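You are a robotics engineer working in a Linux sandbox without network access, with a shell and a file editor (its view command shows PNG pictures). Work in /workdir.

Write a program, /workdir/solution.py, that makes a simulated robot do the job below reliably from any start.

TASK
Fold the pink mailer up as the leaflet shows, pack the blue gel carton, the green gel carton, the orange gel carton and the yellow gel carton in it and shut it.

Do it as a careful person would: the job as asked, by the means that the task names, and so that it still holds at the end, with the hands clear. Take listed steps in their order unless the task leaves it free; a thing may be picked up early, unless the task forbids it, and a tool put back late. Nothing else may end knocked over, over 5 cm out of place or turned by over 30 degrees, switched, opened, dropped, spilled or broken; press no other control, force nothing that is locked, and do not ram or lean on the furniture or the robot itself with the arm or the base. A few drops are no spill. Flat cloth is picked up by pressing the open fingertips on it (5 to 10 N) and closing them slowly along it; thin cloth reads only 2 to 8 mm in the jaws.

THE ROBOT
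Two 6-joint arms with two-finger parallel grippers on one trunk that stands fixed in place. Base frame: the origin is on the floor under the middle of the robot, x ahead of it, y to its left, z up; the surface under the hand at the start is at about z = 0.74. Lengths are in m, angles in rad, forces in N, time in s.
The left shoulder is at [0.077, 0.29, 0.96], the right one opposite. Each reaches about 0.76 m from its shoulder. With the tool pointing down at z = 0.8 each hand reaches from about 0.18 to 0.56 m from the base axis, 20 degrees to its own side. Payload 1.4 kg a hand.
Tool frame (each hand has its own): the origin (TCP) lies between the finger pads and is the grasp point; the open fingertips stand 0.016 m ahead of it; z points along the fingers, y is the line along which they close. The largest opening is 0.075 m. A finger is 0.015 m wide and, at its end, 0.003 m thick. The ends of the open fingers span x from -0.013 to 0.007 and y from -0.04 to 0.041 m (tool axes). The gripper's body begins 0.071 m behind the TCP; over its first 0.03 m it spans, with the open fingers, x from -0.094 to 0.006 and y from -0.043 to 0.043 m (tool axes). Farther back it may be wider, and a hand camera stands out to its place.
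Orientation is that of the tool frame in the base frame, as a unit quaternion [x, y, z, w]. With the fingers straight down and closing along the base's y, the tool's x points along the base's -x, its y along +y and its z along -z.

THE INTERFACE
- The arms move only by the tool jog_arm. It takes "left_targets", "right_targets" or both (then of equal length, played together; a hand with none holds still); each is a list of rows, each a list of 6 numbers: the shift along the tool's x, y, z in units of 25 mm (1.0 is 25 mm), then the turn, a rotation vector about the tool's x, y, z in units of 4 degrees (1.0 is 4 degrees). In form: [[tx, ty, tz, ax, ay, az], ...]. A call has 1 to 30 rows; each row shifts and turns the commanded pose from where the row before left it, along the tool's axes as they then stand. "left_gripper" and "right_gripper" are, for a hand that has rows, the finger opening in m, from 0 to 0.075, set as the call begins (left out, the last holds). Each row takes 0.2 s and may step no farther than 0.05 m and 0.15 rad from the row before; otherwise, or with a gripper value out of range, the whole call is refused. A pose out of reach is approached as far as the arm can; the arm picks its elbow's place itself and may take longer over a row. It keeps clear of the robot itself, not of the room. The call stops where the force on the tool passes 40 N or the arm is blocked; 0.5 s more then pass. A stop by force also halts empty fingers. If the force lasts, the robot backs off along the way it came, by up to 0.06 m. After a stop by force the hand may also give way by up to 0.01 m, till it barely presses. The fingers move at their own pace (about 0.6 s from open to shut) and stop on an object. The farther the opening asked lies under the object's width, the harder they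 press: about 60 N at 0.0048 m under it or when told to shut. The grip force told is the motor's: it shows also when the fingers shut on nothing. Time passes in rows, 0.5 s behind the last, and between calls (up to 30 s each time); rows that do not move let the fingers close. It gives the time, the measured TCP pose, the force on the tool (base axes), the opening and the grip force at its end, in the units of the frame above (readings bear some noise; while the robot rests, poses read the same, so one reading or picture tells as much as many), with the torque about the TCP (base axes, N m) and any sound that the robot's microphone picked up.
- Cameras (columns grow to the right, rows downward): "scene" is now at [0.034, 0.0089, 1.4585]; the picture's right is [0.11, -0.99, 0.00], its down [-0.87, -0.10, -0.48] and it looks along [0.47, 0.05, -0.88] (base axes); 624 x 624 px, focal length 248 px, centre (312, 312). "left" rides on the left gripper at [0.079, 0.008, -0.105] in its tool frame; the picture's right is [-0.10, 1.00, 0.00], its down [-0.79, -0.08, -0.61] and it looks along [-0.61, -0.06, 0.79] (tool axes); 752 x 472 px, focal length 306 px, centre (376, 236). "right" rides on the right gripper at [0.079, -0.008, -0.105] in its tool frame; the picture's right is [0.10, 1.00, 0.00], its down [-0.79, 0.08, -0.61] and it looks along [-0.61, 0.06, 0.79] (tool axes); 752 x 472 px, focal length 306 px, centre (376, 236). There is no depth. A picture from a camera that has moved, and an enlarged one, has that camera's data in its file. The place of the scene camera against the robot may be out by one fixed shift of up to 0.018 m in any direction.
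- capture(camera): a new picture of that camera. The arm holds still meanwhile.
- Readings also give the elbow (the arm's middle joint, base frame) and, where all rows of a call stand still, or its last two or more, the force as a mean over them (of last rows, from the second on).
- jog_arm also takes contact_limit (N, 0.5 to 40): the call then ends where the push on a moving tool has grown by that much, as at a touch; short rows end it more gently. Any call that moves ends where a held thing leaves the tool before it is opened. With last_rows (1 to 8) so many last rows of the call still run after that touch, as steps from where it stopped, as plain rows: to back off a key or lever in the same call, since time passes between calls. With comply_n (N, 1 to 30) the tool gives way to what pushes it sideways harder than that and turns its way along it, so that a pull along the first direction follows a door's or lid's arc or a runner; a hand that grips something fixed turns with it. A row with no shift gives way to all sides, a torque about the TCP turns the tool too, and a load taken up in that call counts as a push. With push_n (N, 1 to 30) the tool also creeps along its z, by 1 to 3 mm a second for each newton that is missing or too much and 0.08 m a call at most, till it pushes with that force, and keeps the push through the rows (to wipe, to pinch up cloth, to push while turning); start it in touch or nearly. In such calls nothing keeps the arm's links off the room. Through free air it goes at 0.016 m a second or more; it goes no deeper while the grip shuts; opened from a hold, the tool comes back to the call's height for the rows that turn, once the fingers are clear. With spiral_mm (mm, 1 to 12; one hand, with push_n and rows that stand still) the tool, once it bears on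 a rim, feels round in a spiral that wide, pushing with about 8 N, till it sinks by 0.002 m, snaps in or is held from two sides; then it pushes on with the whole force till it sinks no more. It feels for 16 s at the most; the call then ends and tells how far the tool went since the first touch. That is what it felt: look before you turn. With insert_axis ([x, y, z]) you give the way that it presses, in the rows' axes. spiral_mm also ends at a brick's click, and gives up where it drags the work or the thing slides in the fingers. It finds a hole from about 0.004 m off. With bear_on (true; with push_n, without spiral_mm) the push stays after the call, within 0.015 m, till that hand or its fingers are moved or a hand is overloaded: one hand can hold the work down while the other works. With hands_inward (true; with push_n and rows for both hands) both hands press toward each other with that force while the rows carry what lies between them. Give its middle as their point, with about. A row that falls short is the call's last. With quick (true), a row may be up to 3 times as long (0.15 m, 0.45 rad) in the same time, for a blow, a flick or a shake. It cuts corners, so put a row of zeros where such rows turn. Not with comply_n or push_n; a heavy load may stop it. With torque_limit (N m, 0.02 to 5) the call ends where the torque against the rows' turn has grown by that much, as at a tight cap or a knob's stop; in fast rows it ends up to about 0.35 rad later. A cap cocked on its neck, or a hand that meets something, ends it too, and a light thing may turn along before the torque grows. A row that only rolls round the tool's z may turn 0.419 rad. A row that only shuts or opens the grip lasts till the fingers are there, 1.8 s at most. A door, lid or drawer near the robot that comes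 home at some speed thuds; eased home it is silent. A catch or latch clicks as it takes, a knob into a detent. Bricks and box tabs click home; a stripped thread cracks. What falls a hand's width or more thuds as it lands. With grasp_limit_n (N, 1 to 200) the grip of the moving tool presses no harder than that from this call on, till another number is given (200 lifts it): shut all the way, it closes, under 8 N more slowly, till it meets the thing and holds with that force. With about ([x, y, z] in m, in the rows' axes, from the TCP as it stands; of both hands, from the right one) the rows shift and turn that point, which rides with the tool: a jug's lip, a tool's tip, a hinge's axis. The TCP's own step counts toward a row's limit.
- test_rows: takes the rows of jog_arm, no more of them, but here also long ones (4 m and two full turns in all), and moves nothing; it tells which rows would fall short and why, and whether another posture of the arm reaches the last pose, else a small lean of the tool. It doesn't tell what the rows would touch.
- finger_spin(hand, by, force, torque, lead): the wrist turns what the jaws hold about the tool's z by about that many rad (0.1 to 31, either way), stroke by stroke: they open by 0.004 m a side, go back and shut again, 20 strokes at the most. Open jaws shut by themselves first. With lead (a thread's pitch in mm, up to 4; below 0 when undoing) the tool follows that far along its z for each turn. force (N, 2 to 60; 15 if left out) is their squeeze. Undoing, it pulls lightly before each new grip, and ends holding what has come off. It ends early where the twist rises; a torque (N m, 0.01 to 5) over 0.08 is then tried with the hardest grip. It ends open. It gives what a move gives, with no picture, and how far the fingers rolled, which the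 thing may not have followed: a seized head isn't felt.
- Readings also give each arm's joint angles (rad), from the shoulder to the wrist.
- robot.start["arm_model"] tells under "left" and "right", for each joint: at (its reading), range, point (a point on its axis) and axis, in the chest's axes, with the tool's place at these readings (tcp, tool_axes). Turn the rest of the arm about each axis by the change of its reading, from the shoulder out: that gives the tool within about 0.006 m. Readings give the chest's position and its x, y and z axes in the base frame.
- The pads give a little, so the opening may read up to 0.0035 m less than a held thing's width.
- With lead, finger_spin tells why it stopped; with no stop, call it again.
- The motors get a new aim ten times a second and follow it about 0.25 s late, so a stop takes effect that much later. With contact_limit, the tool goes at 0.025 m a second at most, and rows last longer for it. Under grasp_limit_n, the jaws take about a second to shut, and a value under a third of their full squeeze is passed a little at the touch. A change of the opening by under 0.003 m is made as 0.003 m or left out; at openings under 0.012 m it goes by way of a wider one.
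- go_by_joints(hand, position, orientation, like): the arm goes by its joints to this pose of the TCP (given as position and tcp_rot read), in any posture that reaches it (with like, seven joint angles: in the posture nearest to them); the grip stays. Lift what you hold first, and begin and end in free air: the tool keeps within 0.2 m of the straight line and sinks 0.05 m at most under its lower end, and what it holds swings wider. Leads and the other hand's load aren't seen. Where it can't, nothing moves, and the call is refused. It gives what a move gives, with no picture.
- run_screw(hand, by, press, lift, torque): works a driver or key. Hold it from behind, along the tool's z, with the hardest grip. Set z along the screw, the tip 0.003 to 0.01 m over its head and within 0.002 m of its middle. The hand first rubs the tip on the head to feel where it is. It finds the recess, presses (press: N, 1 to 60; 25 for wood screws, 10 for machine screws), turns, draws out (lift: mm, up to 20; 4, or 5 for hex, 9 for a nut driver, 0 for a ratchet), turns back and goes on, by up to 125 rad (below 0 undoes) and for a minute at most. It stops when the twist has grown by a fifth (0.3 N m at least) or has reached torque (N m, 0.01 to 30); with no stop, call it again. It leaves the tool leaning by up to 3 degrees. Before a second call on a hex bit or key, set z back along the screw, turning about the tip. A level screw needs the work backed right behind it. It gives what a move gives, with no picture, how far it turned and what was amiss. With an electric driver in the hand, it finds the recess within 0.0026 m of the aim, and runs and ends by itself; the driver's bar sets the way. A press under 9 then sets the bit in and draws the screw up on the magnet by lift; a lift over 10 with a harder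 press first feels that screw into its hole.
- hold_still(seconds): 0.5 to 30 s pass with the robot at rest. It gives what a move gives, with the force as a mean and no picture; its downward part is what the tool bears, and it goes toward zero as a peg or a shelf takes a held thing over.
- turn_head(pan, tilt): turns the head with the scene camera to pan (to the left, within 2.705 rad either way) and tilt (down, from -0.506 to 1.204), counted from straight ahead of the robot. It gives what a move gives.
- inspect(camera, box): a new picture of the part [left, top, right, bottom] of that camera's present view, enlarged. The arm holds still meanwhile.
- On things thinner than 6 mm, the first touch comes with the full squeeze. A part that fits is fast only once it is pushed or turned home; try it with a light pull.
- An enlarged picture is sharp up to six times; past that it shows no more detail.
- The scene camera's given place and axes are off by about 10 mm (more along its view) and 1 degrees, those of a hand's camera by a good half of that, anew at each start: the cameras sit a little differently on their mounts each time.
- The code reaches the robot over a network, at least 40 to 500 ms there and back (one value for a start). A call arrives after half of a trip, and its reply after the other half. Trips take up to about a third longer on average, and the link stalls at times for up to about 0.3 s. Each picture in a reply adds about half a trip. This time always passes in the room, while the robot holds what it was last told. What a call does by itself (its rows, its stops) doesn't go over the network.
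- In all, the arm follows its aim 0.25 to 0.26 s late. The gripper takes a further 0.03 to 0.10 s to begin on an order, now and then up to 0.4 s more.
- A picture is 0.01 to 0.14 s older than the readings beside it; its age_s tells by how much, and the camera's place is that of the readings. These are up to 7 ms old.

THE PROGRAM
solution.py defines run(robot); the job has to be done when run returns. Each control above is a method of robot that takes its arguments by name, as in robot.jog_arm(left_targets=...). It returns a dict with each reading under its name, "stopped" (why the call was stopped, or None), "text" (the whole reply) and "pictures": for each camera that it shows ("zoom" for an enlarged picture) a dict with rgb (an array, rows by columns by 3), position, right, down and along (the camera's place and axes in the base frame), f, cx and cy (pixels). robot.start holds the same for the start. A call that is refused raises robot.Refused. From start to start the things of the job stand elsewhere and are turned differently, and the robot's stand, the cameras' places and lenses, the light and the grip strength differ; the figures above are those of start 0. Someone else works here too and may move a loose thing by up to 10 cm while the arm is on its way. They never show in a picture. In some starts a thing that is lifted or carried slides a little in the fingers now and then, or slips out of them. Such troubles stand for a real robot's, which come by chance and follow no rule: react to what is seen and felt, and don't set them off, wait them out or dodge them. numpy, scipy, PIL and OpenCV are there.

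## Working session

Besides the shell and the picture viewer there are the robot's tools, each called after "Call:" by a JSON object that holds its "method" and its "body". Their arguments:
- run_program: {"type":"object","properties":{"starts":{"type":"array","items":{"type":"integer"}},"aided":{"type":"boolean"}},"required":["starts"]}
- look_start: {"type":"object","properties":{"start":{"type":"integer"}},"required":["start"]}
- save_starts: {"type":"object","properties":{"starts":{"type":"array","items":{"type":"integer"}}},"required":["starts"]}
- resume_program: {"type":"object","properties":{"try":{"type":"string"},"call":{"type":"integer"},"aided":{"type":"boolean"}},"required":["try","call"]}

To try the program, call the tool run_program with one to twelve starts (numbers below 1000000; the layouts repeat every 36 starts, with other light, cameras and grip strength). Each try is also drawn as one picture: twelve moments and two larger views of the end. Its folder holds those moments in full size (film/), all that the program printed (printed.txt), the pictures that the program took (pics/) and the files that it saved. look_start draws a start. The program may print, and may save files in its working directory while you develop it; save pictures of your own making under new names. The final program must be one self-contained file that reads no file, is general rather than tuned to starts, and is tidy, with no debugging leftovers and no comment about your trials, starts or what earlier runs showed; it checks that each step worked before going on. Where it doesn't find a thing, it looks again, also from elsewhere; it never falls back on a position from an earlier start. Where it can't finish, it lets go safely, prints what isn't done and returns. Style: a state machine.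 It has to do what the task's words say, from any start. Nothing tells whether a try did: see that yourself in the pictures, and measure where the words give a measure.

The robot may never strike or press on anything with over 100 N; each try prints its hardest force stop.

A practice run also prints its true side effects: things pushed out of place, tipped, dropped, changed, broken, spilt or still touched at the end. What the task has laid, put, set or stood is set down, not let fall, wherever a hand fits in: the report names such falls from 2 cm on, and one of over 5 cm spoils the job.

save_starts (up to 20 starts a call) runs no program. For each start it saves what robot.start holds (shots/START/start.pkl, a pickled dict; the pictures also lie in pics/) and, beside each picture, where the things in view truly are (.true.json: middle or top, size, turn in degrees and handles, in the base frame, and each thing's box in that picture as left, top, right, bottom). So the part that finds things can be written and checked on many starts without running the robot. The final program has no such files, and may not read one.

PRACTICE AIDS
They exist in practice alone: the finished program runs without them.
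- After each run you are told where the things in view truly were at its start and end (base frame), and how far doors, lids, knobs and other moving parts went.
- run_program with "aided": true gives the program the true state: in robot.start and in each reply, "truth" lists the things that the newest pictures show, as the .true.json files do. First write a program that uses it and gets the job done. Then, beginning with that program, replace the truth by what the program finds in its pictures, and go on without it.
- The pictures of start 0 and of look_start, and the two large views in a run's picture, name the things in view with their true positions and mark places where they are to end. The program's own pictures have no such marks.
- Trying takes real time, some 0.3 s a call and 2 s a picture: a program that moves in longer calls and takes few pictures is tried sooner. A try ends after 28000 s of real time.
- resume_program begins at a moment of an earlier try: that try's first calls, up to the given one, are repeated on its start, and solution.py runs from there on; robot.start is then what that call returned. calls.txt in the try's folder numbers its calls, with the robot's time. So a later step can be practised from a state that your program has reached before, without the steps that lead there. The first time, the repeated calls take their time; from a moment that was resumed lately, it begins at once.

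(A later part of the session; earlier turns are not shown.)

```bash
cd /workdir && ls -la . src exp dev && wc -l src/*.py exp/*.py
```

```text
.:
total 120
drwxr-xr-x  9 agent agent  4096 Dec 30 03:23 .
drwxr-xr-x 22 root  root   4096 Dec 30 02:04 ..
-rw-r--r--  1 agent agent   454 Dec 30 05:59 build.py
drwxr-xr-x  3 agent agent  4096 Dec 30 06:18 dev
drwxr-xr-x  2 agent agent  4096 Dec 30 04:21 exp
-rw-r--r--  1 agent agent  1207 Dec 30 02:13 geo.py
drwxr-xr-x  2 agent agent  4096 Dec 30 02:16 pics
drwxr-xr-x 39 agent agent  4096 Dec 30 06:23 runs
drwxr-xr-x 38 agent agent  4096 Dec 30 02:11 shots
-rw-r--r--  1 agent agent 58133 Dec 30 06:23 solution.py
drwxr-xr-x  2 agent agent  4096 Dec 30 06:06 src
drwxr-xr-x  3 agent agent  4096 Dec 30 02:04 start0
-rw-r--r--  1 agent agent   922 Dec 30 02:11 tab.py
-rw-r--r--  1 agent agent  1004 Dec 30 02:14 topdown.py

dev:
total 152
drwxr-xr-x 3 agent agent  4096 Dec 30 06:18 .
drwxr-xr-x 9 agent agent  4096 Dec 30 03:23 ..
drwxr-xr-x 2 agent agent  4096 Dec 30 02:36 __pycache__
-rw-r--r-- 1 agent agent  6650 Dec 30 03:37 cal7.pkl
-rw-r--r-- 1 agent agent  3427 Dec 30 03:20 card0.py
-rw-r--r-- 1 agent agent 53431 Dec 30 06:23 core.py
-rw-r--r-- 1 agent agent   529 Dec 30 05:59 f2.py
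-rw-r--r-- 1 agent agent   499 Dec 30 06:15 f3.py
-rw-r--r-- 1 agent agent  3232 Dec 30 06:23 feas.py
-rw-r--r-- 1 agent agent   978 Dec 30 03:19 fit0.py
-rw-r--r-- 1 agent agent   953 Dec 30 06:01 fm.py
-rw-r--r-- 1 agent agent   737 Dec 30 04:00 fmap.py
-rw-r--r-- 1 agent agent   288 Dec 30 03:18 io0.py
-rw-r--r-- 1 agent agent   528 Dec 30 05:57 lg.py
-rw-r--r-- 1 agent agent  5463 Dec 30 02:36 lib0.py
-rw-r--r-- 1 agent agent  2546 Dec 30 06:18 mock.py
-rw-r--r-- 1 agent agent   765 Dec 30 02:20 mont.py
-rw-r--r-- 1 agent agent  1190 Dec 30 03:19 t1.py
-rw-r--r-- 1 agent agent  2428 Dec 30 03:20 t2.py
-rw-r--r-- 1 agent agent  1372 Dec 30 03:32 t3.py
-rw-r--r-- 1 agent agent   740 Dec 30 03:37 t4.py
-rw-r--r-- 1 agent agent  1073 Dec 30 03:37 t5.py
-rw-r--r-- 1 agent agent  1033 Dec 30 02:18 v1.py

exp:
total 40
drwxr-xr-x 2 agent agent 4096 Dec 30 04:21 .
drwxr-xr-x 9 agent agent 4096 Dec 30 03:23 ..
-rw-r--r-- 1 agent agent  442 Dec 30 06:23 a.py
-rw-r--r-- 1 agent agent 1862 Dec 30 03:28 cal1.py
-rw-r--r-- 1 agent agent 4256 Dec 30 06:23 common.py
-rw-r--r-- 1 agent agent 4830 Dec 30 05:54 pry.py
-rw-r--r-- 1 agent agent 2945 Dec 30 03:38 pry1.py
-rw-r--r-- 1 agent agent  425 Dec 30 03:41 pry2.py

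src:
total 76
drwxr-xr-x 2 agent agent  4096 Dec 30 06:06 .
drwxr-xr-x 9 agent agent  4096 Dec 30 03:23 ..
-rw-r--r-- 1 agent agent  1752 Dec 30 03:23 00_head.py
-rw-r--r-- 1 agent agent  3215 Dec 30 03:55 10_kin.py
-rw-r--r-- 1 agent agent  4779 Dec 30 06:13 20_card.py
-rw-r--r-- 1 agent agent  9479 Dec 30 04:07 30_world.py
-rw-r--r-- 1 agent agent  7100 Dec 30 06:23 35_tracks.py
-rw-r--r-- 1 agent agent 13619 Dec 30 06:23 37_moves.py
-rw-r--r-- 1 agent agent  7914 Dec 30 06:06 40_motion.py
-rw-r--r-- 1 agent agent  5559 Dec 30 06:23 60_hands.py
   56 src/00_head.py
   68 src/10_kin.py
   97 src/20_card.py
  196 src/30_world.py
  137 src/35_tracks.py
  238 src/37_moves.py
  172 src/40_motion.py
  113 src/60_hands.py
    6 exp/a.py
   30 exp/cal1.py
   62 exp/common.py
   65 exp/pry.py
   43 exp/pry1.py
    9 exp/pry2.py
 1292 total
```

```bash
cd /workdir && cat src/00_head.py src/10_kin.py src/20_card.py src/30_world.py
```

```text
"""Fold the pink mailer, pack the four gel cartons and shut it.

Lengths are in mm and angles in rad, unless a name or comment says otherwise.
"""
import cv2
import numpy as np
from scipy.ndimage import gaussian_filter1d, map_coordinates
from scipy.optimize import least_squares
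from scipy.spatial.transform import Rotation

DEG = np.pi / 180
TABLE = 740.0
UP = np.array([0.0, 0.0, 1.0])


class Trouble(Exception):
    """A step could not be planned or did not work."""


def turn(vector):
    """Rotation matrices of rotation vectors."""
    vector = np.asarray(vector, float)
    return Rotation.from_rotvec(vector.reshape(-1, 3)).as_matrix().reshape(vector.shape + (3,))


def turn_vector(matrix):
    """Rotation vectors of rotation matrices."""
    return Rotation.from_matrix(matrix.reshape(-1, 3, 3)).as_rotvec().reshape(matrix.shape[:-1])


def about(axis, angle):
    """Rotation matrices about the x (0), y (1) or z (2) axis."""
    angle = np.asarray(angle, float)
    i, j = (axis + 1) % 3, (axis + 2) % 3
    matrix = np.zeros(angle.shape + (3, 3))
    matrix[..., axis, axis] = 1
    matrix[..., i, i] = matrix[..., j, j] = np.cos(angle)
    matrix[..., j, i] = np.sin(angle)
    matrix[..., i, j] = -np.sin(angle)
    return matrix


def unit(vector):
    vector = np.asarray(vector, float)
    return vector / (np.linalg.norm(vector, axis=-1, keepdims=True) + 1e-12)


def tool_axes(z, x):
    """Tool orientation with the fingers along z and the x axis as near to x as can be."""
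    z, x = unit(z), np.asarray(x, float)
    x = unit(x - z * (x * z).sum(-1, keepdims=True))
    return np.stack([x, np.cross(z, x), np.broadcast_to(z, x.shape)], -1)


def apply(matrix, vector):
    return np.einsum('...ij,...j->...i', matrix, vector)
# ---------------------------------------------------------------- arm kinematics

UPPER_ARM, FOREARM, WRIST_LINK, SHOULDER_OUT, ELBOW_ZERO = 264.0, 252.2, 73.7, 20.0, 0.2402
WRIST_TO_TCP = np.array([44.0, 0.0, 166.6])
JOINT_LOW = np.array([-2.5, -1.536, 0.42, -1.536, -1.536, -2.059])
JOINT_HIGH = np.array([2.5, 2.059, 3.054, 1.536, 1.536, 2.059])
STIFFNESS = np.array([80.0, 80.0, 80.0, 10.0, 10.0, 10.0]) * 1000
TIP = np.array([0.0, 0.0, 16.0])


def arm_base(side):
    return np.array([60.0, 300.0 * side, 960.0])


def arm_chain(q, side):
    """Shoulder, elbow, the two wrist joints, the TCP and the tool axes at joint angles q."""
    swing, shoulder, elbow, bend, yaw, roll = np.moveaxis(np.asarray(q, float), -1, 0)
    pitch = shoulder + elbow + bend
    out = np.stack([np.cos(swing), np.sin(swing), 0 * swing], -1)
    points = [arm_base(side) + SHOULDER_OUT * out]
    for length, angle in ((UPPER_ARM, shoulder), (FOREARM, shoulder + elbow - ELBOW_ZERO), (WRIST_LINK, pitch)):
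        points.append(points[-1] + length * (np.sin(angle)[..., None] * out + np.cos(angle)[..., None] * UP))
    axes = about(2, swing) @ about(1, pitch) @ about(0, -yaw) @ about(2, roll)
    return points, points[-1] + axes @ WRIST_TO_TCP, axes


def tool_pose(q, side):
    return arm_chain(q, side)[1:]


def joints_for(tcp, axes, side):
    """Joint angles that give a tool pose; nan where it is out of reach."""
    wrist = tcp - axes @ WRIST_TO_TCP - arm_base(side)
    swing = np.arctan2(wrist[..., 1], wrist[..., 0])
    local = about(2, -swing) @ axes
    pitch = np.arctan2(local[..., 0, 2], local[..., 2, 2]) % (2 * np.pi)
    yaw = np.arcsin(np.clip(local[..., 1, 2], -1, 1))
    roll = np.arctan2(local[..., 1, 0], local[..., 1, 1])
    out = np.hypot(wrist[..., 0], wrist[..., 1]) - SHOULDER_OUT - WRIST_LINK * np.sin(pitch)
    up = wrist[..., 2] - WRIST_LINK * np.cos(pitch)
    cosine = (out ** 2 + up ** 2 - UPPER_ARM ** 2 - FOREARM ** 2) / (2 * UPPER_ARM * FOREARM)
    fold = np.where(abs(cosine) <= 1, np.arccos(np.clip(cosine, -1, 1)), np.nan)
    shoulder = np.arctan2(out, up) - np.arctan2(FOREARM * np.sin(fold), UPPER_ARM + FOREARM * np.cos(fold))
    elbow = fold + ELBOW_ZERO
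    return np.stack([swing, shoulder, elbow, pitch - shoulder - elbow, yaw, roll], -1)


def spot_rates(q, side, spot):
    """How a spot of the tool moves with each joint (one row for each joint)."""
    tcp, axes = tool_pose(q[..., None, :] + 1e-5 * np.eye(7, 6), side)
    places = tcp + apply(axes, spot)
    return (places[..., :6, :] - places[..., 6:, :]) / 1e-5


def joint_room(q):
    """How far the nearest joint is from its end; negative where q is not feasible."""
    return np.nan_to_num(np.minimum(q - JOINT_LOW, JOINT_HIGH - q).min(-1), nan=-1.0)


def gravity_load(q):
    """Rough torque (N m) that the arm's weight puts on each joint."""
    def energy(angles):
        (_, elbow, bend, wrist), _, axes = arm_chain(angles, 1)
        hand = wrist + axes @ np.array([8.0, 0.0, 75.0])
        return 9.81e-3 * (1.15 * elbow + 0.5 * bend + 0.8 * wrist + 0.7 * hand)[..., 2]
    q = np.asarray(q, float)[..., None, :]
    step = 1e-4 * np.eye(6)
    return (energy(q + step) - energy(q - step)) / 2e-4
# ---------------------------------------------------------------- the mailer
# Its own frame: u to the right, v from the front wall toward the lid, w up from the middle of the board.

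BOARD = 2.8
HALF_DEPTH, HALF_WIDTH, WALL = 66.5, 108.3, 63.0
EAR_AT, WING_AT, LID_AT, TUCK_AT, LID_DEPTH = 105.0, 96.6, 129.5, 258.5, 129.0
EAR_SHAPE = [(105, 69.8), (163.5, 69.8), (167.2, 73.3), (167.2, 111.8), (142.2, 125.1), (105, 127.8)]
WING_SHAPE = [(96.6, 131.8), (106.1, 133.8), (115.5, 138.9), (124.8, 147.3), (134.1, 158.4), (143.3, 174.2),
              (150.6, 187.2), (150.6, 233.5), (96.6, 251.9)]
TUCK_SHAPE = [(92.4, 258.5), (92.4, 293), (90, 303.5), (83, 311.5), (71, 315)]
SIDES = {1: 'right', -1: 'left'}


class Panel:
    """A rigid part of the blank: its outline when flat and the crease that joins it to its parent."""

    def __init__(self, parent, hinge, outward, outline):
        self.parent = parent
        self.hinge = np.array([*hinge, 0.0])
        self.outward = np.array([*outward, 0.0])
        self.axis = np.cross(self.outward, UP)
        outline = np.array(outline, float)
        edges = np.roll(outline, -1, 0) - outline
        if (outline[:, 0] * edges[:, 1] - outline[:, 1] * edges[:, 0]).sum() < 0:
            outline = outline[::-1]
            edges = np.roll(outline, -1, 0) - outline
        self.outline = np.c_[outline, np.zeros(len(outline))]
        self.normals = unit(np.c_[edges[:, 1], -edges[:, 0], np.zeros(len(outline))])
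        self.offsets = (self.normals * self.outline).sum(1)
        self.middle = self.outline.mean(0)
        self.radius = np.linalg.norm(self.outline - self.middle, axis=1).max()


def make_panels():
    def rectangle(u0, u1, v0, v1):
        return [(u0, v0), (u1, v0), (u1, v1), (u0, v1)]

    panels = {
        'base': Panel(None, (0, 0), (0, 1), rectangle(-HALF_WIDTH, HALF_WIDTH, -HALF_DEPTH, HALF_DEPTH)),
        'front': Panel('base', (0, -HALF_DEPTH), (0, -1), rectangle(-EAR_AT, EAR_AT, -LID_AT, -HALF_DEPTH)),
        'back': Panel('base', (0, HALF_DEPTH), (0, 1), rectangle(-EAR_AT, EAR_AT, HALF_DEPTH, LID_AT)),
        'lid': Panel('back', (0, LID_AT), (0, 1), rectangle(-WING_AT, WING_AT, LID_AT, TUCK_AT)),
        'tuck': Panel('lid', (0, TUCK_AT), (0, 1), TUCK_SHAPE + [(-u, v) for u, v in TUCK_SHAPE[::-1]])}
    for side, name in SIDES.items():
        for part, parent, at, shape in (
                ('front ear', 'front', EAR_AT, [(u, -v) for u, v in EAR_SHAPE]),
                ('back ear', 'back', EAR_AT, EAR_SHAPE),
                ('outer', 'base', HALF_WIDTH, rectangle(HALF_WIDTH, 171.3, -68, 68)),
                ('top', name + ' outer', 171.3, rectangle(171.3, 178.1, -64.4, 64.4)),
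                ('inner', name + ' top', 178.1, [(178.1, -64.3), (238.9, -60.8), (238.9, 60.8), (178.1, 64.3)]),
                ('wing', 'lid', WING_AT, WING_SHAPE)):
            panels[f'{name} {part}'] = Panel(parent, (side * at, 0), (side, 0), [(side * u, v) for u, v in shape])
    return panels


PANELS = make_panels()


class Mailer:
    """Where the mailer lies and how far each crease is folded."""

    def __init__(self, place, axes, angles=None):
        self.place, self.axes = np.array(place, float), axes
        self.angles = {**dict.fromkeys(PANELS, 0.0), **(angles or {})}
        self.frames = {'base': (self.place, axes)}
        for name, panel in PANELS.items():
            if panel.parent:
                origin, parent_axes = self.frames[panel.parent]
                own_axes = parent_axes @ about(int(panel.axis[0] == 0), panel.axis.sum() * self.angles[name])
                self.frames[name] = origin + (parent_axes - own_axes) @ panel.hinge, own_axes

    @classmethod
    def lying(cls, x, y, heading, angles=None):
        return cls((x, y, TABLE + BOARD / 2), about(2, heading), angles)

    @property
    def heading(self):
        return np.arctan2(self.axes[1, 0], self.axes[0, 0])

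    def folded(self, angles):
        return Mailer(self.place, self.axes, {**self.angles, **angles})

    def point(self, name, flat):
        """Where points of a panel, given as on the flat blank, are now."""
        origin, axes = self.frames[name]
        return origin + np.asarray(flat, float) @ axes.T

    def way(self, name, flat):
        return np.asarray(flat, float) @ self.frames[name][1].T

    def distance(self, name, points):
        """Distance of points from a panel's surface."""
        panel, (origin, axes) = PANELS[name], self.frames[name]
        normals = np.vstack([panel.normals, UP]) @ axes.T
        offsets = np.append(panel.offsets, 0) + normals @ origin
        values = normals.astype(points.dtype) @ points.T - offsets[:, None].astype(points.dtype)
        return np.hypot(np.maximum(values[:-1].max(0), 0), values[-1]) - BOARD / 2
# ---------------------------------------------------------------- room for the arms
# An arm is a set of balls; the fingers, which have to work close to the card, get many small ones.

WANTED_ROOM, LEAST_ROOM = 12.0, 5.0


def finger_balls():
    balls = []
    for z, thickness, count in ((14.5, 3, 3), (11, 3.5, 3), (7, 4.3, 3), (2, 5, 4), (-4, 6.2, 4), (-11, 7.7, 4),
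                                (-19, 9.8, 4), (-28, 12.5, 4), (-39, 16, 4), (-52, 21, 4), (-63, 22, 4)):
        back = max(-7 - 1.04 * (16 - z), -92)
        for x in np.linspace(7 - thickness / 2, back + thickness / 2 + 1.5, count):
            balls.append((x, thickness / 2, z, thickness / 2))
    return np.array(balls)


FINE_FINGER = finger_balls()
ROUGH_FINGER = np.array([(0, 2, 10, 8), (-8, 3, -8, 15), (-10, 7, -36, 19), (-42, 7, -36, 17), (-10, 11, -60, 19),
                         (-45, 11, -60, 19), (-76, 11, -60, 17)], float)
PALM = np.array([(x, y, -86, 16) for x in (-78, -55, -32, -10) for y in (-28, 0, 28)]
                + [(-44, 0, -114, 31), (-44, 0, -140, 31), (-44, 0, -168, 37), (86, 0, -118, 23)]
                + [(x, 0, -126, 12) for x in (0, 20, 40, 60)], float)
LINKS = np.array([(0, 0.35, 45), (0, 0.6, 45), (0, 0.82, 48), (1, 0.0, 55), (1, 0.25, 45), (1, 0.45, 38),
                  (1, 0.62, 36), (1, 0.8, 36), (2, 0.0, 40), (2, 0.5, 38)])


def hand_balls(gap, finger=ROUGH_FINGER):
    """The hand's balls in the tool frame (x, y, z, radius), the fingers' first."""
    finger = finger + (0, gap / 2, 0, 0)
    return np.vstack([finger, finger * (1, -1, 1, 1), PALM])


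def placed(balls, tcp, axes):
    middles = tcp[..., None, :] + balls[:, :3] @ np.swapaxes(axes, -1, -2)
    return np.concatenate([middles, np.broadcast_to(balls[:, 3:], middles.shape[:-1] + (1,))], -1).astype('f4')


def link_balls(joints):
    joints, link = np.stack(joints, -2), LINKS[:, 0].astype(int)
    middles = joints[..., link, :] + LINKS[:, 1:2] * (joints[..., link + 1, :] - joints[..., link, :])
    return np.concatenate([middles, np.broadcast_to(LINKS[:, 2:], middles.shape[:-1] + (1,))], -1).astype('f4')


def arm_balls(q, side, gap):
    joints, tcp, axes = arm_chain(q, side)
    return np.concatenate([placed(hand_balls(gap), tcp, axes), link_balls(joints)], -2)


def card_room(mailer, balls, wanted, names=PANELS):
    """Free distance of each ball from the named panels and the table, exact up to the wanted one."""
    points, radii = np.ascontiguousarray(balls[..., :3]).reshape(-1, 3), balls[..., 3].ravel()
    result = points[:, 2] - TABLE
    for name in names:
        origin, axes = mailer.frames[name]
        near = np.flatnonzero(abs(points @ axes[:, 2].astype('f4') - np.float32(origin @ axes[:, 2]))
                              < radii + (wanted + BOARD))
        if len(near):
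            result[near] = np.minimum(result[near], mailer.distance(name, points[near]))
    return (result - radii).reshape(balls.shape[:-1])


def hand_room(mailer, tcp, axes, gap, wanted, touch=False, held=()):
    """Least free distance of the hand from the card and the table; the fingers may meet the held panels.

    With touch, the distance of a finger's part counts the more, the nearer that part is to the tip.
    """
    balls = hand_balls(gap, FINE_FINGER)
    fingers = 2 * len(FINE_FINGER)
    room = card_room(mailer, placed(balls[fingers:], tcp, axes), wanted).min(-1)
    free = room > 0
    finger_room = card_room(mailer, placed(balls[:fingers], tcp[free], axes[free]), wanted, PANELS.keys() - set(held))
    if touch:
        share = np.clip((np.linalg.norm(balls[:fingers, ::2] - TIP[::2], axis=1) - 8) / 75, 0, 1)
        least, enough = -1.3 + share * (LEAST_ROOM + 1.3), -0.8 + share * (WANTED_ROOM + 0.8)
        finger_room = LEAST_ROOM + (finger_room - least) * (WANTED_ROOM - LEAST_ROOM) / (enough - least)
    room[free] = np.minimum(room[free], finger_room.min(-1))
    return np.minimum(room, wanted)


def ball_room(balls, others, wanted):
    """Free distance of each ball from a set of other balls, exact up to the wanted one."""
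    flat = balls.reshape(-1, 4)
    low, high = (others[:, :3] - others[:, 3:]).min(0), (others[:, :3] + others[:, 3:]).max(0)
    near = np.flatnonzero(np.maximum(low - flat[:, :3], flat[:, :3] - high).max(1) < flat[:, 3] + wanted)
    result = np.full(len(flat), 1e3, 'f4')
    centre = others[0, :3]
    far = others[:, :3] - centre
    for part in np.array_split(near, 1 + len(near) * len(others) // 1000000):
        own = flat[part, :3] - centre
        squares = (own ** 2).sum(1)[:, None] + (far ** 2).sum(1) - 2 * own @ far.T
        result[part] = (np.sqrt(np.maximum(squares, 0)) - others[:, 3]).min(1, initial=1e3) - flat[part, 3]
    return result.reshape(balls.shape[:-1])


class Block:
    """An upright box that the arms keep away from."""

    def __init__(self, middle, size, heading=0.0):
        self.middle, self.half = np.array(middle, 'f4'), np.array(size, 'f4') / 2
        self.axes = about(2, heading).astype('f4')

    def room(self, balls):
        beyond = abs((balls[..., :3] - self.middle) @ self.axes) - self.half
        outside = np.maximum(beyond, 0)
        return np.sqrt(np.einsum('...i,...i', outside, outside)) - balls[..., 3]


TRUNK = [Block((30, 0, 820), (270, 860, 160)), Block((0, 0, 1200), (90, 90, 700)),
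         Block((60, 300, 940), (110, 110, 140)), Block((60, -300, 940), (110, 110, 140))]
ARM_GAP = 14.0


class Scene:
    """All that one arm has to keep clear of."""

    def __init__(self, mailer, blocks=(), other=None, load=None):
        self.mailer, self.blocks, self.other, self.load = mailer, list(blocks), other, load

    def outer_room(self, q, side, gap, wanted):
        """Least free distance from all but the card and the table."""
        balls = arm_balls(q, side, gap)
        room = np.min([block.room(balls[:, :-len(LINKS)]).min(1) for block in TRUNK], axis=0)
        for block in self.blocks:
            room = np.minimum(room, block.room(balls).min(1))
        if self.other is not None:
            room = np.minimum(room, ball_room(balls, self.other, wanted + ARM_GAP).min(1) - ARM_GAP)
        return room

    def room(self, q, side, gap, wanted):
        """Least free distance of the arm and its load in each posture of q, up to the wanted one."""
        joints, tcp, axes = arm_chain(q, side)
        rest = link_balls(joints)
        room = np.minimum(self.outer_room(q, side, gap, wanted), hand_room(self.mailer, tcp, axes, gap, wanted))
        if self.load is not None:
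            load = placed(self.load, tcp, axes)
            rest = np.concatenate([rest, load], 1)
            room = np.min([room] + [block.room(load).min(1) for block in TRUNK + self.blocks], axis=0)
        return np.minimum(room, card_room(self.mailer, rest, wanted).min(1))


JOINT_REACH = np.array([450.0, 500.0, 400.0, 260.0, 190.0, 90.0])


def joint_line(a, b, step=8.0):
    """Postures from a (left out) to b, so close that no part of the arm moves much over step between two."""
    count = int(np.linalg.norm((b - a) * JOINT_REACH) / step) + 1
    return a + (b - a) * np.arange(1, count + 1)[:, None] / count


def find_path(scene, side, gap, start, goal, room=20.0):
    """Corner postures of a free path between two postures (two trees grown toward each other, then shortened)."""
    ends = np.array([start, goal])
    end_room = scene.room(ends, side, gap, room)

    def free_part(a, b):
        line = joint_line(a, b)
        away = np.linalg.norm((line[:, None] - ends) * JOINT_REACH, axis=-1)
        needed = np.minimum(end_room - 1.5 + 0.1 * away, room - 0.01).min(1)
        blocked = np.flatnonzero(scene.room(line, side, gap, room) < needed)
        return (line, True) if not len(blocked) else (line[:blocked[0]], False)

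    def trace(tree, index):
        return [] if index < 0 else trace(tree, tree[1][index]) + [tree[0][index]]

    def grow(tree, target, limit):
        spans = np.linalg.norm((np.array(tree[0]) - target) * JOINT_REACH, axis=1)
        near = int(spans.argmin())
        share = min(1.0, limit / max(spans[near], 1e-6))
        line, whole = free_part(tree[0][near], tree[0][near] + share * (target - tree[0][near]))
        if len(line):
            tree[0].append(line[-1] if whole else line[len(line) // 2])
            tree[1].append(near)
        return len(line) > 0, whole and share == 1.0

    if free_part(start, goal)[1]:
        return [start, goal]
    random = np.random.default_rng(0)
    trees = ([start], [-1]), ([goal], [-1])
    for attempt in range(3000):
        tree, other = trees[attempt % 2], trees[1 - attempt % 2]
        centre = start + random.random() * (goal - start) if random.random() < 0.6 else tree[0][0]
        spread = random.choice([40, 100, 250]) / np.maximum(JOINT_REACH, 200)
        target = np.clip(centre + spread * random.normal(size=6), JOINT_LOW + 0.03, JOINT_HIGH - 0.03)
        if grow(tree, target, 150)[0] and grow(other, tree[0][-1], 1e9)[1]:
            break
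    else:
        raise Trouble('no free path for the arm')
    path = trace(trees[0], len(trees[0][0]) - 1) + trace(trees[1], len(trees[1][0]) - 1)[-2::-1]
    for _ in range(40):
        if len(path) < 3:
            break
        i, j = sorted(random.choice(len(path) - 1, 2, replace=False))
        a, b = (path[k] + random.random() * (path[k + 1] - path[k]) for k in (i, j))
        if free_part(a, b)[1]:
            path = path[:i + 1] + [a, b] + path[j + 1:]
    return path
```

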